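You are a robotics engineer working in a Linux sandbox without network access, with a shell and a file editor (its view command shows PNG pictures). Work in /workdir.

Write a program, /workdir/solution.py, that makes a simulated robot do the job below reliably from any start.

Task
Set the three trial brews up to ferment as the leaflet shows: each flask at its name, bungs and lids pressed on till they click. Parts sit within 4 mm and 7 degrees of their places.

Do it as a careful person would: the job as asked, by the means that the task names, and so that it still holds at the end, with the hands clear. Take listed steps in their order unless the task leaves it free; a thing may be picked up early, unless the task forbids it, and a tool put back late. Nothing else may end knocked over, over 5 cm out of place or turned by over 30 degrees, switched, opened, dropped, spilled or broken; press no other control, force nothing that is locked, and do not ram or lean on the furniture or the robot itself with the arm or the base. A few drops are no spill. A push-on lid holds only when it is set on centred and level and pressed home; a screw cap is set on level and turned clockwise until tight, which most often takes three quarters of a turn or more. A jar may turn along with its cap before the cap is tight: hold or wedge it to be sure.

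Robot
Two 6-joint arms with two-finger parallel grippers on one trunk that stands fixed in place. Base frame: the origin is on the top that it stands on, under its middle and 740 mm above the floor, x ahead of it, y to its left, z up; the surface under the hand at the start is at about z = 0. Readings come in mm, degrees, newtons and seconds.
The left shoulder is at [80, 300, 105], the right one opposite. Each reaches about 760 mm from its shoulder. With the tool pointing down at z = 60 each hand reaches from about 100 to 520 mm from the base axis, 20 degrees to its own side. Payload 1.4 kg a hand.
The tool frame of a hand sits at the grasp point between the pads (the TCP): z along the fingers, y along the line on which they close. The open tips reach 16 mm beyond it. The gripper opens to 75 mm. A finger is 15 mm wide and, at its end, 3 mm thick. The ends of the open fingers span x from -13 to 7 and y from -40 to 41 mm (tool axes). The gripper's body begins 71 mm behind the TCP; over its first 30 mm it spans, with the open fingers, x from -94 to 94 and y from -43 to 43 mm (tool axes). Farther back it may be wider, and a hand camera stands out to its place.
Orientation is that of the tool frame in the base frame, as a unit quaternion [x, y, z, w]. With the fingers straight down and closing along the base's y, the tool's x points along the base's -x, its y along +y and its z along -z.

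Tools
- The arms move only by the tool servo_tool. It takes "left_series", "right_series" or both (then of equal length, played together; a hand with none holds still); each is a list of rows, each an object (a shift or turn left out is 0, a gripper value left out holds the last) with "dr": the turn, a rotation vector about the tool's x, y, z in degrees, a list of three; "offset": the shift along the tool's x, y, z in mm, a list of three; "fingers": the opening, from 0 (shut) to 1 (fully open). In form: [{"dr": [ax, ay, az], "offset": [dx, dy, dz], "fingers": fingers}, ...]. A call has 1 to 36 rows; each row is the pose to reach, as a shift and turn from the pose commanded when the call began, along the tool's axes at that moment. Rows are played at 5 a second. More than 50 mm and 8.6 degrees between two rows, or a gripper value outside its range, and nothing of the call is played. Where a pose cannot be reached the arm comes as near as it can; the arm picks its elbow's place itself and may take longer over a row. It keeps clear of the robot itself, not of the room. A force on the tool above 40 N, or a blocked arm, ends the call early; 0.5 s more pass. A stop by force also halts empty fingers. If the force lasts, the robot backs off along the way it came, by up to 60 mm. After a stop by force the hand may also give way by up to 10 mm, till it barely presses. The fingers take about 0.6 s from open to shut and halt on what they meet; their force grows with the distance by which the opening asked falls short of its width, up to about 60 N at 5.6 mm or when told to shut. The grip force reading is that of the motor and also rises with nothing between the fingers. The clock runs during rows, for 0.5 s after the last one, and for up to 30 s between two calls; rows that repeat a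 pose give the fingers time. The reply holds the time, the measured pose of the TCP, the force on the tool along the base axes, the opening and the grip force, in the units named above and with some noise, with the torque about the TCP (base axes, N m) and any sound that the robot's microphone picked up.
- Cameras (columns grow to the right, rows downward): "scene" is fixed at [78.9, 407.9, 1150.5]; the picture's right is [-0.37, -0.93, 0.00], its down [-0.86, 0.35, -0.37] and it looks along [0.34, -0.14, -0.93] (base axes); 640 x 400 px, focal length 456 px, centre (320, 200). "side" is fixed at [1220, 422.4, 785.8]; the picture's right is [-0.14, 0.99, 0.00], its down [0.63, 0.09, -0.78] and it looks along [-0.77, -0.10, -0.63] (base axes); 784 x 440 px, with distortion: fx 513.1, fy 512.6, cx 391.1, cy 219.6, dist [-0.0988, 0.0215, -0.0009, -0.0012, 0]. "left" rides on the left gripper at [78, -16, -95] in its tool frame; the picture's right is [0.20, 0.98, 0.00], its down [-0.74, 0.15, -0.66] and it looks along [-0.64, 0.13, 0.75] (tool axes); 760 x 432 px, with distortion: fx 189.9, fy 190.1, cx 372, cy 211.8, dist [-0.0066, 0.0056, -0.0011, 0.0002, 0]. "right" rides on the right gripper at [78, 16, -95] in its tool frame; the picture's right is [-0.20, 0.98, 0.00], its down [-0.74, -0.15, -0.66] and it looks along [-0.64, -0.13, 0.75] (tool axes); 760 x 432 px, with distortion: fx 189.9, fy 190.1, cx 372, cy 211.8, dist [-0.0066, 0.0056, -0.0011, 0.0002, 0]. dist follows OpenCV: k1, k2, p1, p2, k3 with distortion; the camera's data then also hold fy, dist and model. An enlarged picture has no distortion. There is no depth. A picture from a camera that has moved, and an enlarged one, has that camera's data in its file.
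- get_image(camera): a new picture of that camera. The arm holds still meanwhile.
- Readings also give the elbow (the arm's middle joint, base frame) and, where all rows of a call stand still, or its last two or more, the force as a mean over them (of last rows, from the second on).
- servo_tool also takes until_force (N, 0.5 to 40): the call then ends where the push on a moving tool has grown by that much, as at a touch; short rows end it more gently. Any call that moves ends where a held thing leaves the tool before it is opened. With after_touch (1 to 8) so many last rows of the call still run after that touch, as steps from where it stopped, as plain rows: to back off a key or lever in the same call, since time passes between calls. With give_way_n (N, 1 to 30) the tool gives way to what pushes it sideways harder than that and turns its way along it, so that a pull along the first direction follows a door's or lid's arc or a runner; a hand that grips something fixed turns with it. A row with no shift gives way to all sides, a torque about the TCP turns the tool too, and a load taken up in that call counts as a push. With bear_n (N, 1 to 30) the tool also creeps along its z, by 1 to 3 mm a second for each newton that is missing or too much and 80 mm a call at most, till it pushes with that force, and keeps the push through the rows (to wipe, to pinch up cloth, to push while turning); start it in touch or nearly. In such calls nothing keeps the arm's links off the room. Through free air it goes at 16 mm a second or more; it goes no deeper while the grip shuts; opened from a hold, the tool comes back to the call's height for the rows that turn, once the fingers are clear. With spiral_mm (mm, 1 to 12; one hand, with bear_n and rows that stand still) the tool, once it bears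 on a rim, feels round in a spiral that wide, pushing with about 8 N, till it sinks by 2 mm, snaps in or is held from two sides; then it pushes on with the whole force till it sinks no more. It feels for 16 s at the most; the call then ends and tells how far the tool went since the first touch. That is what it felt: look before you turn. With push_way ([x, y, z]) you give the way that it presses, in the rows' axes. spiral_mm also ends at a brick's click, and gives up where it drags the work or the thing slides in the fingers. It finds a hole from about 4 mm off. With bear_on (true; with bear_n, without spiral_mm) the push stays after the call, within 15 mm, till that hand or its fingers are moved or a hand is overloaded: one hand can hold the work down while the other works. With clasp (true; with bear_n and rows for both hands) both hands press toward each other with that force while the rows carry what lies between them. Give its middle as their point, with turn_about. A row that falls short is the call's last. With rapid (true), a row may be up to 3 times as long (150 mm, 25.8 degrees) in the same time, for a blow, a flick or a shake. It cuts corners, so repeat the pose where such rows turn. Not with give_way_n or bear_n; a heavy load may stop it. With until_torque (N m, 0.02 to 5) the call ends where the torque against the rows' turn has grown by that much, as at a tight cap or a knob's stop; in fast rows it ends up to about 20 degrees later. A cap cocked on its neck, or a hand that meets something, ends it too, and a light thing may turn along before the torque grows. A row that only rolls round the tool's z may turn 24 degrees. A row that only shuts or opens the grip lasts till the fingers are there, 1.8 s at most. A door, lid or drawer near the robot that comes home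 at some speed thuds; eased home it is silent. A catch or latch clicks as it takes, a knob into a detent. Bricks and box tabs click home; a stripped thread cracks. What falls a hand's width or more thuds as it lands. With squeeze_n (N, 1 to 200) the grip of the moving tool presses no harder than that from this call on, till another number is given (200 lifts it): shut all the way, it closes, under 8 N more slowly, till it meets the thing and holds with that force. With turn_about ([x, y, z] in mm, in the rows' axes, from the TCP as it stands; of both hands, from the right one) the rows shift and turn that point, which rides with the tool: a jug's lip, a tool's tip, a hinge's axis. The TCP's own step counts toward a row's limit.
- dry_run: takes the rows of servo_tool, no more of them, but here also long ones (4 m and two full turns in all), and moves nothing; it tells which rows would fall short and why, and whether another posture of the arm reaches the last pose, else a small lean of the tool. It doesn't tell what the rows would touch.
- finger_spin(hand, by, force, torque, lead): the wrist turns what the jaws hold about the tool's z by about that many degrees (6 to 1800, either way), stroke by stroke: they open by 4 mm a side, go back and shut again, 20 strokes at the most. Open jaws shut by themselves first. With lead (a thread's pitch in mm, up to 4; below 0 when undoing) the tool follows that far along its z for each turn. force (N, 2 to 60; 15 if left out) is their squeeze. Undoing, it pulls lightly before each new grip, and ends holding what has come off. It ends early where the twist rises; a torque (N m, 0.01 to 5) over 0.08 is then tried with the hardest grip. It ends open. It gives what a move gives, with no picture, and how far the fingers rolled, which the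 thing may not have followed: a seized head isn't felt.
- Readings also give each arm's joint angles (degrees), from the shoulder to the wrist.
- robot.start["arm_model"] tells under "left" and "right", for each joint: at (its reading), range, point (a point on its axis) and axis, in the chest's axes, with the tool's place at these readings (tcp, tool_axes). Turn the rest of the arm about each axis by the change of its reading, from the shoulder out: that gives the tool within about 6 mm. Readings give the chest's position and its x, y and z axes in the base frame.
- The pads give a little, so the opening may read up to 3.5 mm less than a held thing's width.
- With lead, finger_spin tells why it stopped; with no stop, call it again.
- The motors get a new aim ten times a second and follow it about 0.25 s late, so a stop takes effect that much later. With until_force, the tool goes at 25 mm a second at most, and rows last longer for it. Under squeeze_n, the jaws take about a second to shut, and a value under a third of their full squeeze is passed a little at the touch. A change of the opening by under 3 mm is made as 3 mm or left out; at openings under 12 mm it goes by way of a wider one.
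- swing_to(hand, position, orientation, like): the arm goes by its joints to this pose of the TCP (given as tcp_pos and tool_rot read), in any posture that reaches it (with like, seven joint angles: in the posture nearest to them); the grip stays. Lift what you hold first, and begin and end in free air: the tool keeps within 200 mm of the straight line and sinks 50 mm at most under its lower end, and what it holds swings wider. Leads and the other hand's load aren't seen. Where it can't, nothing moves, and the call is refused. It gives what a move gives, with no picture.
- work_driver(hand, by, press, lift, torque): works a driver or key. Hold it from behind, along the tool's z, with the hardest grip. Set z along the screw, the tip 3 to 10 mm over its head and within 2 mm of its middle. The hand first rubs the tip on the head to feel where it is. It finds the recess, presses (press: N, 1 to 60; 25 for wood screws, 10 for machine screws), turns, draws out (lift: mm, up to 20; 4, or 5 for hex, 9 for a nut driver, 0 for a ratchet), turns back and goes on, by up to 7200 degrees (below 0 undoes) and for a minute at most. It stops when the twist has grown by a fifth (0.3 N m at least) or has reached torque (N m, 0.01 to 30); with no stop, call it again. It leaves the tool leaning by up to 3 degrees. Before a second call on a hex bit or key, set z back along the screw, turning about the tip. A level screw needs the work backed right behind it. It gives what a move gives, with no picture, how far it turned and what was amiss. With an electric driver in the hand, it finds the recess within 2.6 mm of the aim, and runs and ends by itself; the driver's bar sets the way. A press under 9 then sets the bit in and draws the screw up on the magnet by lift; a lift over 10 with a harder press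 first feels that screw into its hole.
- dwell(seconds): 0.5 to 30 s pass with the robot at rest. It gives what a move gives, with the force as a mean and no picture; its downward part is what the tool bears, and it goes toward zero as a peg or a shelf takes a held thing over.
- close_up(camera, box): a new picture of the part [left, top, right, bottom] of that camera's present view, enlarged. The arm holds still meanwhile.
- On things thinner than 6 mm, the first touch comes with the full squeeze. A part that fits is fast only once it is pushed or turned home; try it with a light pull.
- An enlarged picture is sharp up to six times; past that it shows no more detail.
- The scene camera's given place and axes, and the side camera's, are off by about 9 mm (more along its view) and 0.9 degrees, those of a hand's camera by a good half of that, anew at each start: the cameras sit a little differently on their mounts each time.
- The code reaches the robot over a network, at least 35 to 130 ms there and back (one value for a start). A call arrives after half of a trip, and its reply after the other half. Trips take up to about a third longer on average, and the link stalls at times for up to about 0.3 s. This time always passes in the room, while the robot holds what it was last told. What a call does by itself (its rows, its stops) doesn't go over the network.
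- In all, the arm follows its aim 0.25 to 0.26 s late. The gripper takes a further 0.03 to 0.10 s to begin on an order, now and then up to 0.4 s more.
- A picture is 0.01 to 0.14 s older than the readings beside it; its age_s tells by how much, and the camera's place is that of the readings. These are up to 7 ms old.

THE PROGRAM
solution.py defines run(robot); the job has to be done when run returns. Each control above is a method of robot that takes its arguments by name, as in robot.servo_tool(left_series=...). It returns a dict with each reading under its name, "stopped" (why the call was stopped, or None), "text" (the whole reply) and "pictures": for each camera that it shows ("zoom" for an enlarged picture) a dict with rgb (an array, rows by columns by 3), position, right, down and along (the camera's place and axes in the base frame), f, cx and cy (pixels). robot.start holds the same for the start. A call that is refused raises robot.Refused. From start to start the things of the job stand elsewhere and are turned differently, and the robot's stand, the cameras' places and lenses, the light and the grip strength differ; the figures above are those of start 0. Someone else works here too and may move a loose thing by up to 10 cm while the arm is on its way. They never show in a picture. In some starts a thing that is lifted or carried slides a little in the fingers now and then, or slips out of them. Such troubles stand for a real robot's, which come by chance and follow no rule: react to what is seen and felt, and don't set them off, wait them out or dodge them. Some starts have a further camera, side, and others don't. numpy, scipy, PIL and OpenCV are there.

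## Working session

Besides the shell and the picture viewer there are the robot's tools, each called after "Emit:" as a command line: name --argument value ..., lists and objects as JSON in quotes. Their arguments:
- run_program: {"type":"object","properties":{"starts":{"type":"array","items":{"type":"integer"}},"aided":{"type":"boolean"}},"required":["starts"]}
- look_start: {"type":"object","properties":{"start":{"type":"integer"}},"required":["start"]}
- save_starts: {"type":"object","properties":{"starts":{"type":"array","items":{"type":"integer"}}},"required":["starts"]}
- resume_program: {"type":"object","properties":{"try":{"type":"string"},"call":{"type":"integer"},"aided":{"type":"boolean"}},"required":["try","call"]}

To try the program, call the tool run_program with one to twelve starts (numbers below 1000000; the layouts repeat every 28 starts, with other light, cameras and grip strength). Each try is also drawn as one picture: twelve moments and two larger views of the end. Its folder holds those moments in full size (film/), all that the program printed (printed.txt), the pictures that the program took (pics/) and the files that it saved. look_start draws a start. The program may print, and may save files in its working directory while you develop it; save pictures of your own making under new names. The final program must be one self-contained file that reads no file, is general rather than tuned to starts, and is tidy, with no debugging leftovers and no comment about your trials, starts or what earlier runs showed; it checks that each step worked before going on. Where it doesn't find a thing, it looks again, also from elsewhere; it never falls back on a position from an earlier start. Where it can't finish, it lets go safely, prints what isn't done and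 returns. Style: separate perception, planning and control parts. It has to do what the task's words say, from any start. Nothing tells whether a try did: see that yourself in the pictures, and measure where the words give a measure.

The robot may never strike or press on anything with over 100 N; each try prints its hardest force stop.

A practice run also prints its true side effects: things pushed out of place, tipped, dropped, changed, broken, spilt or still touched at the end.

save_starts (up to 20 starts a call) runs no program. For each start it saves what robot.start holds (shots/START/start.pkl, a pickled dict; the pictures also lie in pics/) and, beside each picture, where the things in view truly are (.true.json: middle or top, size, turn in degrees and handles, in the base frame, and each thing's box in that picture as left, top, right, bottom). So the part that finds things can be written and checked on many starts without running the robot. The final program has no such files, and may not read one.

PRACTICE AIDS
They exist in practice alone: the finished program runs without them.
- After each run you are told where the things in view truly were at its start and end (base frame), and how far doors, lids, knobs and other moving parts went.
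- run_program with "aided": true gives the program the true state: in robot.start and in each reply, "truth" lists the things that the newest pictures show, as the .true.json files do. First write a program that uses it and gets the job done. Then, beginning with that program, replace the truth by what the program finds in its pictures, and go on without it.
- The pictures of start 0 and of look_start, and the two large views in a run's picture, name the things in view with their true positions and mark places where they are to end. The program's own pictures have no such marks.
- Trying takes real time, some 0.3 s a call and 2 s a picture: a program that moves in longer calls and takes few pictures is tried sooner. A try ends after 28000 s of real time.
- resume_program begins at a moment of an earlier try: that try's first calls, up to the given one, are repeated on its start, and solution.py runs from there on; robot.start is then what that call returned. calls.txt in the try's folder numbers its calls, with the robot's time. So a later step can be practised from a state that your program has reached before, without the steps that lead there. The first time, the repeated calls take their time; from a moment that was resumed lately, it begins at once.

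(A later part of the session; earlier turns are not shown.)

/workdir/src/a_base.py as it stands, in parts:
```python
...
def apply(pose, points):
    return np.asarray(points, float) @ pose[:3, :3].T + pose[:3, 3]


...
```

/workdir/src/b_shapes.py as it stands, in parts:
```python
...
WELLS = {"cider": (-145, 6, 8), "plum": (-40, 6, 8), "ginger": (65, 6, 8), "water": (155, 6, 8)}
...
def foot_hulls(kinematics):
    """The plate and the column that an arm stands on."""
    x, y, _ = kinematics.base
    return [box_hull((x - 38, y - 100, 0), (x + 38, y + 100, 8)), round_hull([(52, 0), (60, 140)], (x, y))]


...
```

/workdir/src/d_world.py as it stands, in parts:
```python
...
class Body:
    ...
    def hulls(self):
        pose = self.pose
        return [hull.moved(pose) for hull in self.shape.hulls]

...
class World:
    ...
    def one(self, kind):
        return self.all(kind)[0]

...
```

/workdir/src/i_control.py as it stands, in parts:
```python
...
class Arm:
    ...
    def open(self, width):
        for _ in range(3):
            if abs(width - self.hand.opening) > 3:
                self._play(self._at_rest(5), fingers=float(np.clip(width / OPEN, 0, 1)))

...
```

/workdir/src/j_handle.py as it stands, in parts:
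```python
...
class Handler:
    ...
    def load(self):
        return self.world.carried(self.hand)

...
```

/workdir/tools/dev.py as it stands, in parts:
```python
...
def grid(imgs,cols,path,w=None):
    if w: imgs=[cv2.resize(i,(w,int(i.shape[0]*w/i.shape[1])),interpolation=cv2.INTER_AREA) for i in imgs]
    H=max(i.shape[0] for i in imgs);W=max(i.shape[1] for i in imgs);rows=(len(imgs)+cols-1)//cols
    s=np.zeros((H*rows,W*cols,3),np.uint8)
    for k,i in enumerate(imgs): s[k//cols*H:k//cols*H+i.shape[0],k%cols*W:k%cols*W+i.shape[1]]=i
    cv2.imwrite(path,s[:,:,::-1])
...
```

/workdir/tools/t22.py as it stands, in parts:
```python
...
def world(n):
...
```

```bash
cd /workdir && cat src/a_base.py && sed -n 1,395p src/b_shapes.py
```

```text
"""Sets up the three trial brews as the leaflet shows.

Parts of this file:
  MODEL       frames, the arm's kinematics and the shapes of the things
  PERCEPTION  finding things in pictures, and a filter that calibrates arm and cameras from them
  PLANNING    grips and collision-free ways
  CONTROL     moving the soft arm exactly, and pressing with it
  TASK        the leaflet's steps, each checked before the next

Lengths are in mm and angles in radians, unless a name says otherwise.
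"""
import contextlib
import copy
import itertools
import re

import cv2
import numpy as np
from scipy.ndimage import gaussian_filter1d
from scipy.sparse.csgraph import dijkstra
from scipy.spatial import ConvexHull, KDTree
from scipy.spatial.transform import Rotation

DEG = np.pi / 180
UP = np.array([0.0, 0.0, 1.0])


class Failure(Exception):
    """A step that can't be done as things stand."""


class Link:
    """The robot, with its refusals turned into failures and a count of the clicks that it heard."""

    def __init__(self, robot):
        self.robot, self.start, self.clicks = robot, robot.start, 0

    def call(self, control, **arguments):
        try:
            reply = getattr(self.robot, control)(**arguments)
        except self.robot.Refused as refusal:
            raise Failure(f"{control} was refused: {refusal}") from None
        self.clicks += bool(re.search("heard:.*(snap|click)", reply["text"]))
        return reply


# ======================================================================================
# MODEL: frames
# ======================================================================================

def unit(v):
    return v / np.maximum(np.linalg.norm(v, axis=-1, keepdims=True), 1e-9)


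def wrap(angle):
    return (angle + np.pi) % (2 * np.pi) - np.pi


def turn(axis, angle):
    """Rotation matrices about x, y or z (axis 0, 1, 2), for any shape of angle."""
    c, s = np.cos(angle), np.sin(angle)
    i, j = (axis + 1) % 3, (axis + 2) % 3
    out = np.zeros(np.shape(angle) + (3, 3))
    out[..., axis, axis] = 1
    out[..., i, i] = out[..., j, j] = c
    out[..., j, i] = s
    out[..., i, j] = -s
    return out


def frame(position=(0, 0, 0), rotation=np.eye(3)):
    out = np.zeros(np.broadcast_shapes(np.shape(position)[:-1], rotation.shape[:-2]) + (4, 4))
    out[..., :3, :3], out[..., :3, 3], out[..., 3, 3] = rotation, position, 1
    return out


def upright(position, yaw=0.0):
    return frame(position, turn(2, yaw))


def inverse(pose):
    return frame(-pose[:3, :3].T @ pose[:3, 3], pose[:3, :3].T)


def apply(pose, points):
    return np.asarray(points, float) @ pose[:3, :3].T + pose[:3, 3]


def shifted(pose, shift):
    return frame(pose[..., :3, 3] + shift, pose[..., :3, :3])


def twist_to_frame(twist):
    return frame(twist[:3], cv2.Rodrigues(np.array(twist[3:], float))[0])


def frame_to_twist(pose):
    return np.r_[pose[:3, 3], Rotation.from_matrix(pose[:3, :3]).as_rotvec()]


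def yaw_of(pose):
    return np.arctan2(pose[1, 0], pose[0, 0])


def tilt_of(pose):
    return np.arccos(np.clip(pose[2, 2], -1, 1))


def cross_matrix(v):
    return np.array([[0, -v[2], v[1]], [v[2], 0, -v[0]], [-v[1], v[0], 0]])


def adjoint(pose):
    """Carries a small twist from the axes of pose into those of its parent."""
    out = np.zeros((6, 6))
    out[:3, :3] = out[3:, 3:] = pose[:3, :3]
    out[:3, 3:] = cross_matrix(pose[:3, 3]) @ pose[:3, :3]
    return out


# ======================================================================================
# MODEL: the arm
# ======================================================================================

TOOL_DOWN = np.diag([-1.0, 1.0, -1.0])


def tool_rotation(heading, pitch, bank=0.0):
    """A tool that leans from straight down by pitch towards heading, its closing line off level by bank."""
    return turn(2, heading) @ turn(0, bank) @ turn(1, -np.asarray(pitch)) @ TOOL_DOWN


def tool_angles(tool):
    """Heading, pitch and bank, for any batch of tool poses."""
    return (np.arctan2(-tool[..., 0, 1], tool[..., 1, 1]), np.arctan2(-tool[..., 2, 0], -tool[..., 2, 2]),
            np.arcsin(np.clip(tool[..., 2, 1], -1, 1)))


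class Kinematics:
    """One arm. Joints are counted from the posture with the upper arm up and the tool down."""

    AXES = (2, 1, 1, 1, 0, 2)
    LINKS = np.array([[20, 0, 105], [0, 0, 264], [245, 0, 60], [0, 0, -74], [0, 0, 0], [-44, 0, -166.3]])
    MASSES = ((1, (0, 0, 132), 1.47), (2, (122, 0, 54), 0.98), (3, (0, 0, -50), 0.47),
              (4, (0, 0, -10), 0.4), (5, (0, 0, -70), 0.7))
    STIFFNESS = np.array([80.0, 80, 80, 10, 10, 10])                 # N m per radian
    # How far a moving joint stops short: without load, and for each N m of its motor.
    FRICTION = np.array([[0.25, 0.12, 0.1, 0.1, 0.32, 0.4], [0.05, 0.067, 0.065, 0.28, 0.28, 0.28]]) * DEG

    def __init__(self, side):
        self.side = side
        self.sign = 1 if side == "left" else -1
        self.base = np.array([60.0, 300 * self.sign, 0])
        self.low = np.array([-160.5 - 12.5 * self.sign, -88, -88, -178, -88, -118]) * DEG
        self.high = np.array([160.5 - 12.5 * self.sign, 118, 85, -2, 88, 118]) * DEG

    def from_reading(self, angles):
        a, s = angles, self.sign
        return np.array([-s * a[0], a[1], a[3] - 90, a[4] - 90, s * (a[5] - 90), s * a[6]]) * DEG

    def to_reading(self, q):
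        q, s = np.degrees(q).tolist(), self.sign
        return [-s * q[0], q[1], 0.0, q[2] + 90, q[3] + 90, s * q[4] + 90, s * q[5]]

    def links(self, q):
        """Origins and rotations of the six links, and the TCP, for any batch of postures."""
        q = np.asarray(q, float)
        origin, rotation = np.broadcast_to(self.base, q.shape[:-1] + (3,)), np.eye(3)
        origins, rotations = [], []
        for j, axis in enumerate(self.AXES):
            rotation = rotation @ turn(axis, q[..., j])
            origins.append(origin)
            rotations.append(rotation)
            origin = origin + rotation @ self.LINKS[j]
        return np.stack(origins, -2), np.stack(rotations, -3), origin

    def forward(self, q):
        _, rotations, tcp = self.links(q)
        return frame(tcp, rotations[..., 5, :, :] @ TOOL_DOWN)

    def jacobian(self, q):
        """The TCP's shift and turn in base axes for each joint."""
        origins, rotations, tcp = self.links(q)
        axes = rotations[np.arange(6), :, self.AXES]
        return np.vstack([np.cross(axes, tcp - origins).T, axes.T])

    def lag_for(self, q, force):
        """How far the motors must aim ahead for the TCP to exert a force."""
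        return 1e-3 * self.jacobian(q)[:3].T @ force / self.STIFFNESS

    def friction(self, q, lag):
        return self.FRICTION[0] + self.FRICTION[1] * np.abs(self.STIFFNESS * lag - self.gravity_torque(q))

    def gravity_torque(self, q):
        origins, rotations, _ = self.links(q)
        axes = rotations[np.arange(6), :, self.AXES]
        torque = np.zeros(6)
        for link, centre, mass in self.MASSES:
            arms = origins[link] + rotations[link] @ centre - origins[:link + 1]
            torque[:link + 1] -= 9.81e-3 * mass * (axes[:link + 1] * np.cross(arms, UP)).sum(1)
        return torque

    def inverse(self, pose):
        """Elbow-up postures for any batch of poses; NaN where the pose is too far."""
        flange = pose[..., :3, :3] @ TOOL_DOWN
        wrist = pose[..., :3, 3] - flange @ self.LINKS[5] - self.base
        bearing = np.arctan2(wrist[..., 1], wrist[..., 0])
        rest = turn(2, -bearing) @ flange
        pitch = np.arctan2(rest[..., 0, 2], rest[..., 2, 2])
        swing = np.arcsin(np.clip(-rest[..., 1, 2], -1, 1))
        roll = np.arctan2(rest[..., 1, 0], rest[..., 1, 1])
        upper, fore, drop = self.LINKS[1, 2], np.linalg.norm(self.LINKS[2]), -self.LINKS[3, 2]
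        out = np.hypot(wrist[..., 0], wrist[..., 1]) - self.LINKS[0, 0] + drop * np.sin(pitch)
        height = wrist[..., 2] - self.LINKS[0, 2] + drop * np.cos(pitch)
        cosine = (out ** 2 + height ** 2 - upper ** 2 - fore ** 2) / (2 * upper * fore)
        bend = np.arccos(np.where(np.abs(cosine) <= 1, cosine, np.nan))
        shoulder = np.arctan2(out, height) - np.arctan2(fore * np.sin(bend), upper + fore * np.cos(bend))
        elbow = bend - np.arctan2(self.LINKS[2, 0], self.LINKS[2, 2])
        return np.stack([bearing, shoulder, elbow, pitch - shoulder - elbow, swing, roll], -1)

    def room(self, q):
        """How far the nearest joint is from its limit, or the arm from full stretch; below 0 if beyond."""
        slack = (q[..., 2] + np.arctan2(self.LINKS[2, 0], self.LINKS[2, 2]) - 10 * DEG) / 2.5
        return np.nan_to_num(np.minimum(np.minimum(q - self.low, self.high - q).min(-1), slack), nan=-1.0)


# ======================================================================================
# MODEL: the things
# ======================================================================================

# Colour under neutral light, how far its hue may stray, and the least share of its saturation.
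MATERIALS = {
    "any": ((128, 128, 128), 9.0, 1.0),
    "sheen": ((128, 128, 128), 9.0, 1.0),
    "table": ((135, 160, 178), 0.035, 0.3),
    "red": ((165, 62, 44), 0.06, 0.6),
    "yellow": ((210, 178, 42), 0.06, 0.45),
    "green": ((66, 138, 66), 0.05, 0.45),
    "blue": ((70, 108, 185), 0.05, 0.6),
    "cider": ((195, 128, 30), 0.06, 0.5),
    "plum": ((112, 32, 56), 0.07, 0.45),
    "ginger": ((192, 186, 138), 0.035, 0.5),
    "water": ((160, 192, 215), 0.04, 0.3),
    "paper": ((214, 208, 188), 0.035, 0.2),
    "white": ((192, 190, 185), 0.04, 0.0),
    "wood": ((178, 134, 76), 0.045, 0.6),
    "dark": ((78, 80, 84), 0.05, 0.0),
}
MATERIAL_INDEX = {name: i for i, name in enumerate(MATERIALS)}
ANY, SHEEN = MATERIAL_INDEX["any"], MATERIAL_INDEX["sheen"]


class Outline:
    """Samples of a thing's edges in its own axes.

    Each has a point, a tangent, a direction into the face that is seen beside it, that face's
    material, the material on the other side (ANY for the background) and whether it is seen.
    """

    FIELDS = ("points", "tangents", "inward", "inner", "outer", "seen")

    def __init__(self, points, tangents, inward, inner, outer, seen):
        count = len(points)
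        self.points = np.asarray(points, float)
        self.tangents = np.broadcast_to(tangents, (count, 3))
        self.inward = np.broadcast_to(inward, (count, 3))
        self.inner = np.broadcast_to(inner, count)
        self.outer = np.broadcast_to(outer, count)
        self.seen = np.broadcast_to(seen, count)

    @classmethod
    def join(cls, outlines):
        return cls(*(np.concatenate([getattr(o, name) for o in outlines]) for name in cls.FIELDS))

    def pick(self, mask):
        return Outline(*(getattr(self, name)[mask] for name in self.FIELDS))


class Hull:
    """A convex solid, as the planes round some points."""

    def __init__(self, corners, planes=None):
        self.corners = np.asarray(corners, float)
        if planes is None:
            planes = np.unique(ConvexHull(self.corners).equations.round(5), axis=0)
        self.planes = planes

    def skin(self, step):
        """Points along the solid's edges and across its faces, about step apart."""
        triangles = self.corners[ConvexHull(self.corners).simplices]
        ends = np.concatenate([triangles[:, [0, 1]], triangles[:, [1, 2]], triangles[:, [0, 2]]])
        share = np.linspace(0, 1, 13)[:, None, None]
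        points = np.concatenate([self.corners, (share * ends[:, 0] + (1 - share) * ends[:, 1]).reshape(-1, 3)])
        return points[np.unique(np.floor(points / step), axis=0, return_index=True)[1]]

    def moved(self, pose):
        normals = self.planes[:, :3] @ pose[:3, :3].T
        return Hull(apply(pose, self.corners), np.c_[normals, self.planes[:, 3] - normals @ pose[:3, 3]])

    def distance(self, points):
        """Distance from outside; a little short of the truth beside edges."""
        return ((self.planes[:, :3] @ points.T).T + self.planes[:, 3]).max(-1)

    def hides(self, points, eye, margin=0.0):
        """Whether the solid, grown by margin, lies between each point and the eye."""
        start = self.planes[:, :3] @ eye + self.planes[:, 3] - margin
        slope = (points - eye) @ self.planes[:, :3].T
        cut = -start / np.where(np.abs(slope) < 1e-9, 1e-9, slope)
        enter = np.where(slope < 0, cut, 0).max(1)
        leave = np.where(slope >= 0, cut, 1).min(1)
        return enter < leave


def box_hull(low, high):
    return Hull(list(itertools.product(*zip(low, high))))


def ring(radius, height, count=10, share=1.0):
    """Points on a level circle, or on the share of it that lies towards x."""
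    angles = (np.arange(count) + 0.5 - count / 2) * 2 * np.pi * share / count
    return np.c_[radius * np.cos(angles), radius * np.sin(angles), np.full(count, height)]


def round_hull(rings, centre=(0, 0)):
    angles = np.arange(16) * np.pi / 8
    return Hull([(centre[0] + r * np.cos(a), centre[1] + r * np.sin(a), z) for r, z in rings for a in angles])


class Lathe:
    """A turned shape. Each row is (radius, height, material of the face that follows, use).

    The rows run from the bottom outwards, up, and inwards. In use, "o" says that the ring at
    the row is a usable edge and "|" that the face after it has a usable silhouette.
    """

    def __init__(self, rows, centre=(0, 0), step=3.0):
        self.profile = np.array([row[:2] for row in rows], float)
        self.materials = [MATERIAL_INDEX[row[2]] for row in rows]
        self.uses = [row[3] for row in rows]
        self.centre = np.array([*centre, 0.0])
        self.counts = [int(np.clip(2 * np.pi * r / step, 16, 48)) for r in self.profile[:, 0]]
        lengths = np.linalg.norm(np.diff(self.profile, axis=0), axis=1)
        self.side_counts = np.clip(lengths / (0.6 * step), 2, 14).astype(int)

    def outline(self, eye):
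        eye = eye - self.centre
        along = unit(np.diff(self.profile, axis=0))
        parts = [self._ring(i, along, eye) for i, use in enumerate(self.uses) if "o" in use]
        parts += [self._sides(i, along[i], eye) for i, use in enumerate(self.uses) if "|" in use]
        out = Outline.join(parts)
        out.seen = out.seen & ~self._hides(out.points, eye)
        out.points = out.points + self.centre
        return out

    @staticmethod
    def _spun(vector, angles):
        return np.c_[vector[..., 0] * np.cos(angles), vector[..., 0] * np.sin(angles), vector[..., 1] + 0 * angles]

    def _ring(self, i, along, eye):
        angles = np.arange(self.counts[i]) * 2 * np.pi / self.counts[i]
        points = self._spun(self.profile[i], angles)
        sight = unit(eye - points)
        before, after = ((self._spun(np.array([along[k, 1], -along[k, 0]]), angles) * sight).sum(1)
                         for k in (i - 1, i))
        use_after = after > before
        inward = np.where(use_after[:, None], self._spun(along[i], angles), self._spun(-along[i - 1], angles))
        inner = np.where(use_after, self.materials[i], self.materials[i - 1])
        other = np.where(use_after, self.materials[i - 1], self.materials[i])
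        lesser = np.minimum(before, after)
        inner = np.where(np.maximum(before, after) < 0.5, ANY, inner)       # a face seen flat mirrors the room
        other = np.where(lesser < 0.5, SHEEN, other)
        seen = (np.maximum(before, after) > 0.15) & ((lesser < 0) | (lesser > 0.08))
        tangents = np.c_[-np.sin(angles), np.cos(angles), 0 * angles]
        return Outline(points, tangents, inward, inner, np.where(lesser > 0, other, ANY), seen)

    def _sides(self, i, along, eye):
        share = np.tile((np.arange(self.side_counts[i]) + 0.5) / self.side_counts[i], 2)
        spots = self.profile[i] + share[:, None] * (self.profile[i + 1] - self.profile[i])
        cosine = (spots[:, 0] + along[0] / along[1] * (eye[2] - spots[:, 1])) / max(np.hypot(*eye[:2]), 1e-6)
        hand = np.repeat([-1, 1], self.side_counts[i])
        angles = np.arctan2(eye[1], eye[0]) + hand * np.arccos(np.clip(cosine, -1, 1))
        inward = self._spun(np.array([-along[1], along[0]]), angles)
        return Outline(self._spun(spots, angles), self._spun(along, angles), inward,
                       self.materials[i], ANY, np.abs(cosine) < 0.9)

    def _hides(self, points, eye):
        outer = self.profile[:np.argmax(self.profile[:, 1]) + 1]
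        rays = points[:, None] + np.geomspace(1, 160, 36)[:, None] * unit(eye - points)[:, None]
        radius = np.interp(rays[..., 2], outer[:, 1] + 1e-6 * np.arange(len(outer)), outer[:, 0], 0, 0)
        return (np.hypot(rays[..., 0], rays[..., 1]) < radius - 0.4).any(1)


class Block:
    """A box that stands on the table; its top may be narrower in y than its foot."""

    def __init__(self, size, material, top_width=None):
        length, width, height = size
        corners = np.array([(x * length / 2, y * wide / 2, z) for x in (-1, 1) for y in (-1, 1)
                            for z, wide in ((0, width), (height, top_width or width))])
        self.hull = Hull(corners)
        self.material = MATERIAL_INDEX[material]
        on_face = np.abs(corners @ self.hull.planes[:, :3].T + self.hull.planes[:, 3]) < 0.05
        self.edges = [(corners[i], corners[j], self.hull.planes[on_face[i] & on_face[j], :3])
                      for i, j in itertools.combinations(range(8), 2) if (on_face[i] & on_face[j]).sum() == 2]

    def outline(self, eye):
        parts = []
        for start, end, normals in self.edges:
            count = int(np.clip(np.linalg.norm(end - start) / 10, 3, 24))
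            points, tangent = start + np.linspace(0.05, 0.95, count)[:, None] * (end - start), unit(end - start)
            facing = unit(eye - points) @ normals.T
            inward = np.cross(normals, tangent)
            inward *= -np.sign((inward * normals[::-1]).sum(1))[:, None]
            seen = (facing.max(1) > 0.15) & (facing.min(1) < 0)
            parts.append(Outline(points, tangent, inward[facing.argmax(1)], self.material, ANY, seen))
        return Outline.join(parts)


class Patch:
    """A coloured rectangle on a level, dark face."""

    def __init__(self, centre, half, material):
        self.centre, self.half = np.array(centre, float), np.array([*half, 0.0])
        self.material = MATERIAL_INDEX[material]

    def outline(self, eye):
        axes, parts = np.eye(3), []
        for (k, count, reach), s in itertools.product(((0, 8, 0.9), (1, 3, 0.5)), (-1, 1)):
            run = np.linspace(-reach, reach, count)[:, None] * axes[k]
            points = self.centre + (s * axes[1 - k] + run) * self.half
            parts.append(Outline(points, axes[k], -s * axes[1 - k], self.material, MATERIAL_INDEX["dark"],
                                 unit(eye - points)[:, 2] > 0.2))
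        return Outline.join(parts)


class Pipe:
    """A pipe bent into an upside-down U in the x-z plane, with its long leg on the z axis."""

    def __init__(self, radius, span, top, bend, short_end):
        self.sizes = np.array([radius, span, top, bend, short_end], float)

    def centre_line(self):
        _, span, top, bend, short_end = self.sizes
        arc = np.linspace(0, np.pi / 2, 6)
        line = [(0, z) for z in np.linspace(3, top - bend - 4, 30)]
        line += [(bend - bend * np.cos(a), top - bend + bend * np.sin(a)) for a in arc]
        line += [(x, top) for x in np.linspace(bend + 4, span - bend - 4, 14)]
        line += [(span - bend + bend * np.sin(a), top - bend + bend * np.cos(a)) for a in arc]
        line += [(span, z) for z in np.linspace(top - bend - 3, short_end + 2, 7)]
        return np.insert(np.array(line), 1, 0, axis=1)

    def outline(self, eye):
        line = self.centre_line()
        tangents = unit(np.gradient(line, axis=0))
        across = np.cross(tangents, unit(eye - line))
        seen = np.linalg.norm(across, axis=1) > 0.35
        return Outline.join([Outline(line + s * self.sizes[0] * unit(across), tangents, -s * unit(across),
                                     MATERIAL_INDEX["white"], ANY, seen) for s in (-1, 1)])


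class Stroke:
    """A line that is an edge from wherever it is seen."""

    def __init__(self, corners, inward, material):
        self.corners, self.inward, self.material = np.array(corners, float), inward, MATERIAL_INDEX[material]

    def outline(self, eye):
        return Outline.join([Outline(a + np.linspace(0.12, 0.88, 9)[:, None] * (b - a), unit(b - a), self.inward,
                                     self.material, ANY, True) for a, b in itertools.pairwise(self.corners)])


class Shape:
    """What a kind of thing looks like (pieces) and the room that it takes (hulls)."""

    def __init__(self, pieces, hulls):
        self.pieces, self.hulls = pieces, hulls
        self.corners = np.concatenate([hull.corners for hull in hulls])
        self.middle = (self.corners.min(0) + self.corners.max(0)) / 2
        self.height = self.corners[:, 2].max()
        self.skin = np.concatenate([hull.skin(20) for hull in hulls])
        self.size = np.ptp(self.corners, axis=0).max()

    def outline(self, eye):
        return Outline.join([piece.outline(eye) for piece in self.pieces])


class Squashed:
    """A shape that is pressed to a share of its size along an axis."""

    def __init__(self, shape, axis, share):
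        self.shape, self.matrix = shape, np.eye(3) - (1 - share) * np.outer(axis, axis)

    def outline(self, eye):
        plain = self.shape.outline(np.linalg.solve(self.matrix, eye))
        return Outline(plain.points @ self.matrix, plain.tangents @ self.matrix, plain.inward @ self.matrix,
                       plain.inner, plain.outer, plain.seen)


BREWS = ("cider", "plum", "ginger")
VESSELS = BREWS + ("water",)
WELLS = {"cider": (-145, 6, 8), "plum": (-40, 6, 8), "ginger": (65, 6, 8), "water": (155, 6, 8)}
STAND_TOP = 24.0
CUP_SEATS = ((-75, 0, 10), (-5, 0, 10))
FLOAT_SEAT = (0, 0, 35)
TUBE_SEAT = (70, 0, 5)
TUBE_SPAN = 90.0


def flask_shape(liquid):
    return Shape([Lathe([(0, 0, liquid, ""), (33, 0, liquid, ""), (34.5, 3, liquid, ""), (34.5, 16, liquid, "|"),
                         (34.5, 32, liquid, ""), (36.25, 39.5, "paper", "o|"), (36.25, 75.9, liquid, "o"),
                         (34.5, 84, liquid, "|"), (34.5, 105.5, "any", "o"), (34.5, 110, "any", "|"),
                         (18, 127, "any", "o|"), (18, 151, "any", ""), (19.2, 151, "any", "|"),
                         (19.2, 155, "any", "o"), (14.4, 155, "any", "o"), (14.4, 130, "any", "")])],
                 [round_hull([(36, 0), (36, 109), (18, 127)]), round_hull([(18, 127), (19, 155)])])


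def stand_shape():
    pieces = [Block((400, 110, STAND_TOP), "dark")]
    for name, (x, _, _) in WELLS.items():
        pieces += [Patch((x, -43.6, STAND_TOP), (35.1, 8.2), name), Patch((x, 50, STAND_TOP), (34.2, 3.6), name)]
    return Shape(pieces, [box_hull((-200, -55, 0), (200, 55, STAND_TOP))])


def leaflet_shape():
    card = Block((420, 193, 265), "paper", top_width=6)
    return Shape([card], [card.hull])


SHAPES = {
    "stand": stand_shape(),
    **{name: flask_shape(name) for name in BREWS},
    "water": Shape([Lathe([(0, 0, "any", ""), (25.1, 0, "any", ""), (25.1, 8, "any", "|"), (25.1, 92, "any", ""),
                           (25.1, 104, "blue", ""), (26, 104, "blue", "o|"), (26, 115, "blue", "o"),
                           (10.4, 115, "blue", "o"), (8, 112.6, "blue", "")])],
                   [round_hull([(26, 0), (26, 115)])]),
    "bung": Shape([Lathe([(0, 0, "red", ""), (11.8, 0, "red", "o|"), (13.8, 7.5, "red", "|"), (13.8, 16, "red", ""),
                          (19, 16, "red", "o|"), (19, 28, "red", "o"), (6.6, 28, "red", "o"), (5.2, 26.6, "red", "")],
                         step=2.5)],
                  [round_hull([(12, 0), (14, 16)]), round_hull([(19, 16), (19, 28)])]),
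    "float": Shape([Lathe([(0, 0, "yellow", ""), (10.5, 0, "yellow", "o|"), (10.5, 29, "yellow", "o"),
                           (0, 30.2, "yellow", "")], step=2.0)],
                   [round_hull([(10.5, 0), (10.5, 30)])]),
    "lid": Shape([Lathe([(0, 0, "green", ""), (21.3, 0, "green", "o|"), (21.3, 11.5, "green", "o"),
                         (0, 11.5, "green", "")], step=2.5)],
                 [round_hull([(21.3, 0), (21.3, 11.5)])]),
    "cup": Shape([Lathe([(0, 0, "white", ""), (3.2, 0, "white", "o|"), (4.8, 3.5, "white", "|"), (4.8, 22, "white", ""),
                         (11, 22, "any", "|"), (17, 28, "white", "o|"), (17, 84, "white", "o"),
                         (14, 84, "white", "o"), (14, 30, "white", "")])],
                 [round_hull([(4.8, 0), (4.8, 22)]), round_hull([(11, 22), (17, 28), (17, 84)])]),
    "holder": Shape([Block((200, 70, 32), "wood"),
                     Lathe([(0, 32, "wood", ""), (11, 32, "wood", "|"), (11, 70, "wood", "o"), (6, 70, "wood", "")],
                           TUBE_SEAT[:2])],
                    [box_hull((-100, -35, 0), (100, 35, 32)), round_hull([(11, 32), (11, 70)], TUBE_SEAT[:2])]),
    "tube": Shape([Pipe(4.8, TUBE_SPAN, 161, 16.5, 122),
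                   Lathe([(0, 96, "white", ""), (3.2, 96, "white", "o|"), (4.8, 100, "white", "|"),
                          (4.8, 116, "white", ""), (8, 116, "white", "o|"), (8, 120, "white", "o"),
                          (4.8, 120, "white", "")], (TUBE_SPAN, 0))],
                  [round_hull([(5, 0), (5, 160)]), box_hull((-5, -5, 154), (TUBE_SPAN + 5, 5, 166)),
                   round_hull([(5, 96), (8, 118), (5, 160)], (TUBE_SPAN, 0))]),
    "leaflet": leaflet_shape(),
}


# ======================================================================================
# MODEL: the room that the robot takes
# ======================================================================================

def open_fingers_shape():
    """The open fingers' edges as the hand's own camera sees them."""
    outer = np.array([(7, 39.3, 15.4), (7.3, 43.9, -12.5), (8.8, 53, -36)])
    inner = np.array([(6.7, 37.2, 16), (-4.8, 37.3, 16.2), (-17.2, 37.4, 3.4), (-32.4, 38.2, -13.2)])
    strokes = [Stroke(line * (1, s, 1), (0, s * way, 0), "dark") for line, way in ((outer, -1), (inner, 1))
               for s in (-1, 1)]
    return Shape(strokes, [box_hull((-32, -53, -36), (10, 53, 16))])


OPEN = 75.0
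# A finger in tool axes as (x, thickness, z): its tip, and the rest up to the gripper's body.
FINGER_PARTS = (((7, 2.5, 16), (-6, 2.5, 16), (7, 6.5, -12), (-32, 4, -12)),
                ((7, 6.5, -12), (-32, 4, -12), (7, 28, -68), (-50, 28, -68), (-100, 20, -68), (-100, 14, -62)))
FINGER_HULLS = [(s, Hull([(x, s * y, z) for x, thick, z in part for y in (0, thick)]))
                for s in (-1, 1) for part in FINGER_PARTS]
GRIPPER_BODY = box_hull((-100, -56, -105), (6, 56, -68))
LINK_BALLS = ([(1, (0, 0, z), 44) for z in range(44, 221, 44)] + [(1, (0, 0, 264), 56)]
              + [(2, (x, 0, min(x, 60)), 42) for x in range(35, 246, 35)]
              + [(3, (x, 0, z), 44) for x, z in ((0, -10), (0, -45), (0, -74), (35, -45), (60, -70))]
              + [(5, (0, 0, z), 42) for z in (-25, -50)])
MAST = [round_hull([(50, 0), (50, 25), (40, 90)]),
        Hull([(x + dx, y, z) for x, z in ((3, 80), (-170, 600)) for dx in (-22, 22) for y in (-22, 22)])]


def finger_hulls(opening):
    return [hull.moved(frame((0, s * opening / 2, 0))) for s, hull in FINGER_HULLS]


def camera_balls(kinematics):
    """The hand camera and its stick in tool axes, as x, y, z and radius."""
    y = -18 * kinematics.sign
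    return np.array([(86, y, -105, 18)] + [(x, y * (x + 44) / 130, -118 + 0.15 * x, 9) for x in (10, 25, 40, 55, 70)])


def link_balls(kinematics, q):
    """The arm's links as x, y, z and radius, for any batch of postures."""
    origins, rotations, _ = kinematics.links(q)
    links, centres, radii = (np.array(column) for column in zip(*LINK_BALLS))
    centres = origins[..., links, :] + np.einsum("...nij,nj->...ni", rotations[..., links, :, :], centres)
    return np.concatenate([centres, np.broadcast_to(radii[:, None], centres.shape[:-1] + (1,))], -1)


def foot_hulls(kinematics):
    """The plate and the column that an arm stands on."""
    x, y, _ = kinematics.base
    return [box_hull((x - 38, y - 100, 0), (x + 38, y + 100, 8)), round_hull([(52, 0), (60, 140)], (x, y))]


def keep_out(kinematics):
    """The room round an arm's foot that the robot won't let a hand into."""
    x, y, _ = kinematics.base
    return [box_hull((x - 50, y - 108, 0), (x + 50, y + 108, 56)), round_hull([(70, 0), (70, 145)], (x, y))]
```

```bash
cd /workdir && cat tools/dev.py tools/t22.py tools/build.sh tools/t37.py; ls runs | tail -15; ls shots | head -60 | tr '\n' ' '
```

```text
import sys,json,pickle,glob,time
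exec(''.join(open(f).read() for f in sorted(glob.glob('/workdir/src/[a-y]_*.py'))))
np.set_printoptions(precision=2,suppress=True,linewidth=180)
def load(path):
    d=json.load(open(path[:-4]+'.json')); d['rgb']=cv2.imread(path)[:,:,::-1].copy(); return d
def draw(pic,items,scale=1,img=None):
    if img is None: img=cv2.resize(np.clip(pic.rgb,0,255).astype(np.uint8),None,fx=scale,fy=scale,interpolation=cv2.INTER_CUBIC)
    for shape,pose,col in items:
        if getattr(shape,'pieces',1):
            o=shape.outline(inverse(pose)[:3,3]); P=apply(pose,o.points[o.seen])
        else: P=apply(pose,shape.corners)
        P=P[pic.contains(P)]
        for u in (pic.project(P)+.5)*scale-.5: cv2.circle(img,(int(u[0]*16),int(u[1]*16)),16 if getattr(shape,'pieces',1) else 64,col,-1,cv2.LINE_AA,4)
    return img
def grid(imgs,cols,path,w=None):
    if w: imgs=[cv2.resize(i,(w,int(i.shape[0]*w/i.shape[1])),interpolation=cv2.INTER_AREA) for i in imgs]
    H=max(i.shape[0] for i in imgs);W=max(i.shape[1] for i in imgs);rows=(len(imgs)+cols-1)//cols
    s=np.zeros((H*rows,W*cols,3),np.uint8)
    for k,i in enumerate(imgs): s[k//cols*H:k//cols*H+i.shape[0],k%cols*W:k%cols*W+i.shape[1]]=i
    cv2.imwrite(path,s[:,:,::-1])
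KIND={'flask stand':'stand','cider flask':'cider','plum wine flask':'plum','ginger beer flask':'ginger','catch jar':'water','airlock cup':'cup','airlock float':'float','bored bung':'bung','airlock lid':'lid','airlock holder':'holder','blow-off tube':'tube','leaflet':'leaflet'}
def true_bodies(s):
    sys.path.insert(0,'/workdir/tools'); from truth import things
    out=[]
    for t in things(s):
        k=KIND[t['name']]; y=t['yaw']*DEG; p=np.array([*t['centre'][:2],t['foot_top_z'][0]])
        if k=='tube': y+=np.pi; p=p-46.3*np.array([np.cos(y),np.sin(y),0])
        out.append((k,upright(p,y)))
    return out
class _U(pickle.Unpickler):
    def persistent_load(s, p): return None if p in ('robot','none') else SHAPES[p[6:]] if p[:6] == 'shape:' else globals()[p[6:]]
def checkpoint(path): return _U(open(path,'rb')).load()
def picture_at(run, job, side='left', which=-1):
    cam=job.eyes.cameras[side]; want=(cam.parent.kinematics.forward(cam.parent.read)@cam.mount)[:3,3]
    fs=[f for f in sorted(glob.glob(run+'/pics/*zoom.json')) if np.linalg.norm(json.load(open(f))['position']-want)<.4]
    return Picture(load(fs[which][:-5]+'.png'),cam.balance), fs
def pic_of(run,n,job,side='left'):
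    """the first close-up of the hand camera after move n"""
    k=Kinematics(side); cam=job.eyes.cameras[side]; m=[m for m in pickle.load(open(f'{run}/moves.pkl','rb')) if m['n']<=n and m['side']==side][-1]
    J={f:json.load(open(f))['position'] for f in sorted(glob.glob(f'{run}/pics/*zoom.json'))}; want=(k.forward(m['read'])@cam.mount)[:3,3]
    f=min(J,key=lambda f:np.linalg.norm(J[f]-want)); return Picture(load(f[:-5]+'.png'),cam.balance),m,f
exec(open('/workdir/tools/dev.py').read())
FOUND=pickle.load(open('out/found.pkl','rb'))
def world(n):
    W=World(); B=true_bodies(n); kinds=[k for k,_ in B]
    if 'holder' not in kinds:
        c=[T for k,T in B if k=='cup']; tb=[T for k,T in B if k=='tube'][0]; c.sort(key=lambda T:-np.linalg.norm(T[:2,3]-tb[:2,3])); d=unit(c[1][:3,3]-c[0][:3,3])
        B.append(('holder',upright((c[1][:3,3]+5*d)*(1,1,0),np.arctan2(d[1],d[0]))))
    if 'leaflet' not in kinds:
        L=[T for k,T in FOUND[n] if k=='leaflet']
        if L: B.append(('leaflet',upright(L[0][:3,3]*(1,1,0),yaw_of(L[0]))))
    for k,T in B: W.things.append(W.add(Body(k,T),spread(1,1)))
    for side,h in W.hands.items(): h.errors[:]=0; h.read=h.command=np.radians([75,-5,-25,-5,0,0])
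    W.hands['right'].read=W.hands['right'].command=np.radians([-60 if n!=27 else -170,-5,-25,-5,0,0])
    W.fence=Fence(W)
    return W
def put(W,thing,seat): W.reset(thing,seat.pose if seat.base is None else inverse(seat.base.pose)@seat.pose,seat.base,spread(1,1))
if __name__=='__main__':
  for n in map(int,sys.argv[1:]):
    W=world(n); P=Planner(W); t=time.time(); line=f'{n:2d}'
    def tag(T):
        h,p,b=np.degrees(tool_angles(T.grip.tool))
        return f"{'R' if T.hand.side=='right' else ''}{T.score*100:.0f}/{p:.0f}"+(f'/h{h:.0f}b{b:.0f}' if T.thing.kind=='tube' else '')
    def do(things,seat):
        global line
        T=P.direct(things,seat); line+=f' {things[0].kind[:2]}:'
        if T is None:
            F=next(filter(None,(P.ferry(th,seat) for th in things)),None)
            if F: line+='F'+tag(F)+'>'; put(W,F.thing,F.seat); T=P.direct([F.thing],seat)
        if T is None: line+='NONE'; th=things[0]
        else: line+=tag(T); th=T.thing
        put(W,th,seat); return th
    free=lambda k:[b for b in W.all(k) if b.parent is None]
    for v in ('water','ginger','plum','cider'): do(W.all(v),well_seat(W.one('stand'),v))
    bu={v:do(free('bung'),bung_seat(W.one(v))) for v in BREWS[::-1]}
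    cu={v:do(free('cup'),cup_seat(bu[v])) for v in ('plum','cider')}
    for v in cu: do(free('float'),float_seat(cu[v]))
    for v in cu: do(free('lid'),lid_seat(cu[v]))
    do(W.all('tube'),TubeSeat(bu['ginger'],W.one('water')))
    print(line,round(time.time()-t),flush=True)
#!/bin/bash
# build.sh final | build.sh STOP [RESUME [extra.py]]
cd /workdir
cat src/[a-y]_*.py > solution.py
if [ "$1" != final ]; then
  printf '\nSTOP=%s; RESUME="%s"; EXTRA=None\n' "${1:-None}" "$2" >> solution.py
  cat tools/debug.py $3 >> solution.py
fi
python3 -m py_compile solution.py
exec(open('tools/dev.py').read())
import os
run=sys.argv[1]; side=sys.argv[2]
job=checkpoint(sorted(glob.glob(run+'/ck_*.pkl'))[0]); ims=[]
for n in map(int,sys.argv[3:]):
    pic,m,f=pic_of(run,n,job,side); ims.append(np.clip(pic.rgb,0,255).astype(np.uint8)[::-1,::-1])
ims=[cv2.resize(i,None,fx=min(420/i.shape[1],330/i.shape[0]),fy=min(420/i.shape[1],330/i.shape[0]),interpolation=cv2.INTER_AREA) for i in ims]
grid(ims,3,'/tmp/m.png')
037_start0
038_start0
039_start0
040_start0
041_start0
042_start0
043_start0
044_start0
045_start1
045_start2
045_start6
045_start8
046_start2
047_start2
048_start2
0 1 10 11 12 13 14 15 16 17 18 19 2 20 21 22 23 24 25 26 27 3 4 5 6 7 8 9 
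```

```bash
cd /workdir && sed -n 1,200p src/c_edges.py | grep -v '^\s*$' | sed -n '1,75p;150,175p'; python3 -c "
import json,glob
d=json.load(open(glob.glob('shots/1/**/*scene.true.json',recursive=True)[0])); print(str(d)[:700])"
```

```text
# ======================================================================================
# PERCEPTION: fitting a shape's edges to a picture
# ======================================================================================
class Picture:
    """A picture with its lens. Its pose is the one that the robot reports."""
    def __init__(self, data, balance=np.ones(3)):
        self.rgb = np.asarray(data["rgb"], np.float32) * np.float32(balance)
        self.size = np.array(self.rgb.shape[1::-1])
        self.focal = np.array([data["f"], data.get("fy", data["f"])], float)
        self.centre = np.array([data["cx"], data["cy"]], float) - 0.5
        self.distortion = data.get("dist")
        axes = np.array([data["right"], data["down"], data["along"]], float).T
        self.pose = frame(data["position"], Rotation.from_matrix(axes).as_matrix())
    def project(self, points):
        """Pixels of points given in the camera's axes."""
        depth = np.maximum(points[..., 2], 1.0)
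        x, y = np.clip(points[..., 0] / depth, -4, 4), np.clip(points[..., 1] / depth, -4, 4)
        if self.distortion is not None:
            k1, k2, p1, p2, k3 = self.distortion
            r = np.minimum(x * x + y * y, 6.0)
            gain = 1 + r * (k1 + r * (k2 + r * k3))
            x, y = (x * gain + 2 * p1 * x * y + p2 * (r + 2 * x * x),
                    y * gain + 2 * p2 * x * y + p1 * (r + 2 * y * y))
        return np.stack([x, y], -1) * self.focal + self.centre
    def contains(self, points, border=3):
        pixels = self.project(points)
        return (points[..., 2] > 15) & (pixels > border).all(-1) & (pixels < self.size - 1 - border).all(-1)
    def colours(self, pixels, image=None):
        flat = np.float32(pixels).reshape(-1, pixels.shape[-2], 2)
        image = self.rgb if image is None else image
        rows = [cv2.remap(image, flat[i:i + 30000], None, cv2.INTER_LINEAR, borderMode=cv2.BORDER_REPLICATE)
                for i in range(0, len(flat), 30000)]
        return np.concatenate(rows).reshape(pixels.shape[:-1] + image.shape[2:])
def chroma(rgb):
    red, green, blue = rgb[..., 0], rgb[..., 1], rgb[..., 2]
    return np.stack([red - green, (red + green) / 2 - blue], -1) / (red + green + blue + 20)[..., None]
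MATERIAL_CHROMA = chroma(np.array([m[0] for m in MATERIALS.values()], float))
MATERIAL_SPREAD, MATERIAL_PALE = np.array([m[1:] for m in MATERIALS.values()]).T
def likeness(rgb, material):
    """From 0 to 1: how well colours suit a material, in any brightness."""
    hue, want = chroma(rgb), MATERIAL_CHROMA[material]
    share = (hue * want).sum(-1) / ((want * want).sum(-1) + 1e-9)
    miss = hue - np.clip(share, MATERIAL_PALE[material], 1.5)[..., None] * want
    return 1 / (1 + ((miss * miss).sum(-1) / MATERIAL_SPREAD[material] ** 2) ** 2)
class Profiles:
    """The edges that a picture has across each sample of an outline, and how the pose moves them."""
    def __init__(self, picture, outline, pose, spread, widest):
        """pose: the thing in the camera's axes; spread: a root of that pose's covariance."""
        points = apply(pose, outline.points)
        pixels = picture.project(points)
        slopes = np.stack([picture.project(points + 0.05 * axis) - pixels for axis in pose[:3, :3].T], -1) / 0.05
        tangents = unit(np.einsum("nij,nj->ni", slopes, outline.tangents))
        normals = tangents[:, ::-1] * (-1, 1)
        normals *= np.where(np.einsum("ni,nij,nj->n", normals, slopes, outline.inward) < 0, -1, 1)[:, None]
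        shifts = np.einsum("ni,nij->nj", normals, slopes)
        self.pixels, self.normals = pixels, normals
        self.jacobian = np.c_[shifts, np.cross(outline.points, shifts)]
        self.scale = np.median(np.linalg.norm(slopes, 2, axis=(1, 2)))       # pixels per mm
        self.sigma = np.linalg.norm(self.jacobian @ spread, axis=1)
        self.reach = int(np.clip(3.3 * np.percentile(self.sigma, 85) + 5, 6, widest))
        self.grain = float(np.clip(0.22 * self.scale, 0.7, 1.6))
        self._find_edges(picture, outline, tangents)
    def _find_edges(self, picture, outline, tangents):
        gap = int(round(2.2 * self.grain))
        steps = np.arange(-self.reach - gap, self.reach + gap + 1.0)
        lines = self.pixels[:, None] + steps[:, None] * self.normals[:, None]
        beside = np.linspace(-1, 1, 5) * np.clip(0.7 * self.scale, 1, 4)
        strips = np.mean([picture.colours(lines + b * tangents[:, None]) for b in beside], axis=0)
        slope = np.linalg.norm(gaussian_filter1d(strips, self.grain, axis=1, order=1), axis=2) * 2.5 * self.grain
        smooth = gaussian_filter1d(strips, 0.7 * self.grain, axis=1)
        inner, outer = smooth[:, 2 * gap:], smooth[:, :-2 * gap]
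        count = slope.shape[1]
        left, middle, right = (slope[:, gap + k:count - gap + k] for k in (-1, 0, 1))
        peak = (middle > left) & (middle >= right) & (middle > 3)
        self.offsets = steps[gap:-gap] + np.where(peak, (left - right) / (2 * (left - 2 * middle + right) - 1e-6), 0)
            effect, origin = profiles.jacobian @ self.spread, guess
            noise = np.hypot(0.35, 0.12 * profiles.scale)
            for width in widths:
                offsets, found = profiles.nearest(effect @ (guess - origin), width * profiles.grain)
                weights = found * min(1, self.EVIDENCE / max(found.sum(), 1)) / noise ** 2
                gram = (effect.T * weights) @ effect
                guess = np.linalg.solve(gram + np.eye(6), (effect.T * weights) @ offsets + gram @ origin)
        information = (profiles.jacobian.T * weights) @ profiles.jacobian
        twist = np.linalg.lstsq(information, (profiles.jacobian.T * weights) @ offsets, rcond=1e-9)[0]
        score = self.EVIDENCE * np.log(0.15 + found).mean() - 0.5 * guess @ guess
        return score, Sighting(self.pose_at(origin), twist, information, found.mean(), len(found))
    def best(self):
        profiles = self.profiles(np.zeros(6), 150)
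        if profiles is None:
            return None
        return max((self.refine(guess) for guess in self.search(profiles)), key=lambda fit: fit[0])[1]
{'time_s': 0.0, 'things': [{'name': 'flask stand', 'centre': [235.0, 326.0, 12.0], 'size': [400.0, 110.0, 24.0], 'yaw': -88.0, 'tilt': 0, 'foot_top_z': [0.0, 24.0], 'box': [267, 163, 385, 248]}, {'name': 'cider flask', 'centre': [120.0, 626.0, 78.0], 'size': [72.0, 72.0, 155.0], 'yaw': -104.0, 'tilt': 0, 'foot_top_z': [0.0, 155.0], 'box': [247, 258, 273, 287]}, {'name': 'plum wine flask', 'centre': [316.0, 729.0, 78.0], 'size': [72.0, 72.0, 155.0], 'yaw': -102.0, 'tilt': 0, 'foot_top_z': [0.0, 155.0], 'box': [190, 220, 219, 250]}, {'name': 'ginger beer flask', 'centre': [162.0, 760.0, 78.0], 'size': [72.0, 72.0, 155.0], 'yaw': -121.0, 'tilt': 0, 'foot_top_z': [0.0, 155.0], 'box': [200, 267, 
```

```bash
cd /workdir && python3 tools/t22.py 3 9 14 18 19 26 27 2>&1 | cut -c1-220
cat > tools/t50.py <<'EOF'
exec(open('/workdir/tools/t22.py').read().split("if __name__")[0])
ims=[]
for n in map(int,sys.argv[1:]):
    W=world(n); s=0.32; im=np.full((int(1000*s),int(1500*s),3),255,np.uint8)
    P=lambda p:np.int32(np.c_[(850-p[:,1])*s,(850-p[:,0])*s])
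    for t in W.things:
        for h in t.hulls(): cv2.polylines(im,[cv2.convexHull(P(h.corners))],True,{'bung':(255,0,0),'lid':(0,160,0),'float':(200,180,0),'cider':(255,128,0),'plum':(128,0,128)}.get(t.kind,(60,60,60)),1)
    for h in W.hands.values():
        for hu in foot_hulls(h.kinematics): cv2.polylines(im,[cv2.convexHull(P(hu.corners))],True,(0,0,255),1)
    st=W.one('stand')
    for k,v in WELLS.items(): cv2.putText(im,k[0],tuple(int(x) for x in P(apply(st.pose,[v]))[0]+(-4,4)),0,.4,(0,0,0))
    cv2.putText(im,str(n),(5,20),0,.7,(0,0,0)); ims.append(im)
    print(n,{k:(np.round(np.linalg.norm(apply(st.pose,v)[:2]-(60,300))),np.round(np.linalg.norm(apply(st.pose,v)[:2]-(60,-300)))) for k,v in list(WELLS.items())[:2]}.values())
grid(ims,3,'/tmp/m.png')
EOF
python3 tools/t50.py 3 9 14 18 19 26 27 | sed 's/np.float64//g'
```

```text
 3 wa:115/40 gi:25/75 pl:72/85 ci:101/50 bu:119/35 bu:115/35 bu:114/35 cu:93/35 cu:94/50 fl:94/35 fl:NONE li:106/35 li:82/40 tu:101/20/h-0b-35 2
 9 wa:108/50 gi:75/85 pl:70/85 ci:100/50 bu:118/35 bu:116/35 bu:107/40 cu:94/35 cu:95/50 fl:83/40 fl:55/50 li:108/40 li:NONE tu:96/35/h-0b-25 5
14 wa:104/55 gi:NONE pl:95/55 ci:119/35 bu:118/35 bu:116/35 bu:109/40 cu:92/35 cu:112/45 fl:96/40 fl:68/45 li:103/35 li:23/45 tu:103/20/h-0b-30 2
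18 wa:101/60 gi:67/80 pl:90/65 ci:111/45 bu:111/35 bu:120/35 bu:109/35 cu:81/30 cu:83/60 fl:30/35 fl:NONE li:71/40 li:F41/15>77/45 tu:85/35/h-0b-30 3
19 wa:111/45 gi:97/65 pl:76/80 ci:92/50 bu:119/35 bu:112/35 bu:95/35 cu:115/40 cu:112/45 fl:94/45 fl:NONE li:102/35 li:FR99/40>88/40 tu:99/20/h-0b-35 4
26 wa:116/35 gi:71/90 pl:81/75 ci:102/50 bu:99/25 bu:115/35 bu:96/40 cu:103/35 cu:105/45 fl:94/40 fl:F43/15>83/50 li:108/35 li:NONE tu:102/20/h-0b-30 3
27 wa:101/60 gi:57/90 pl:NONE ci:74/70 bu:106/30 bu:101/35 bu:F34/15>96/50 cu:75/40 cu:69/55 fl:105/45 fl:NONE li:69/45 li:NONE tu:99/35/h-0b-20 9
3 dict_values([((457.0), (836.0)), ((375.0), (733.0))])
9 dict_values([((515.0), (810.0)), ((429.0), (710.0))])
14 dict_values([((482.0), (818.0)), ((404.0), (715.0))])
18 dict_values([((467.0), (843.0)), ((395.0), (738.0))])
19 dict_values([((461.0), (857.0)), ((384.0), (752.0))])
26 dict_values([((494.0), (835.0)), ((418.0), (730.0))])
27 dict_values([((560.0), (654.0)), ((468.0), (568.0))])
```

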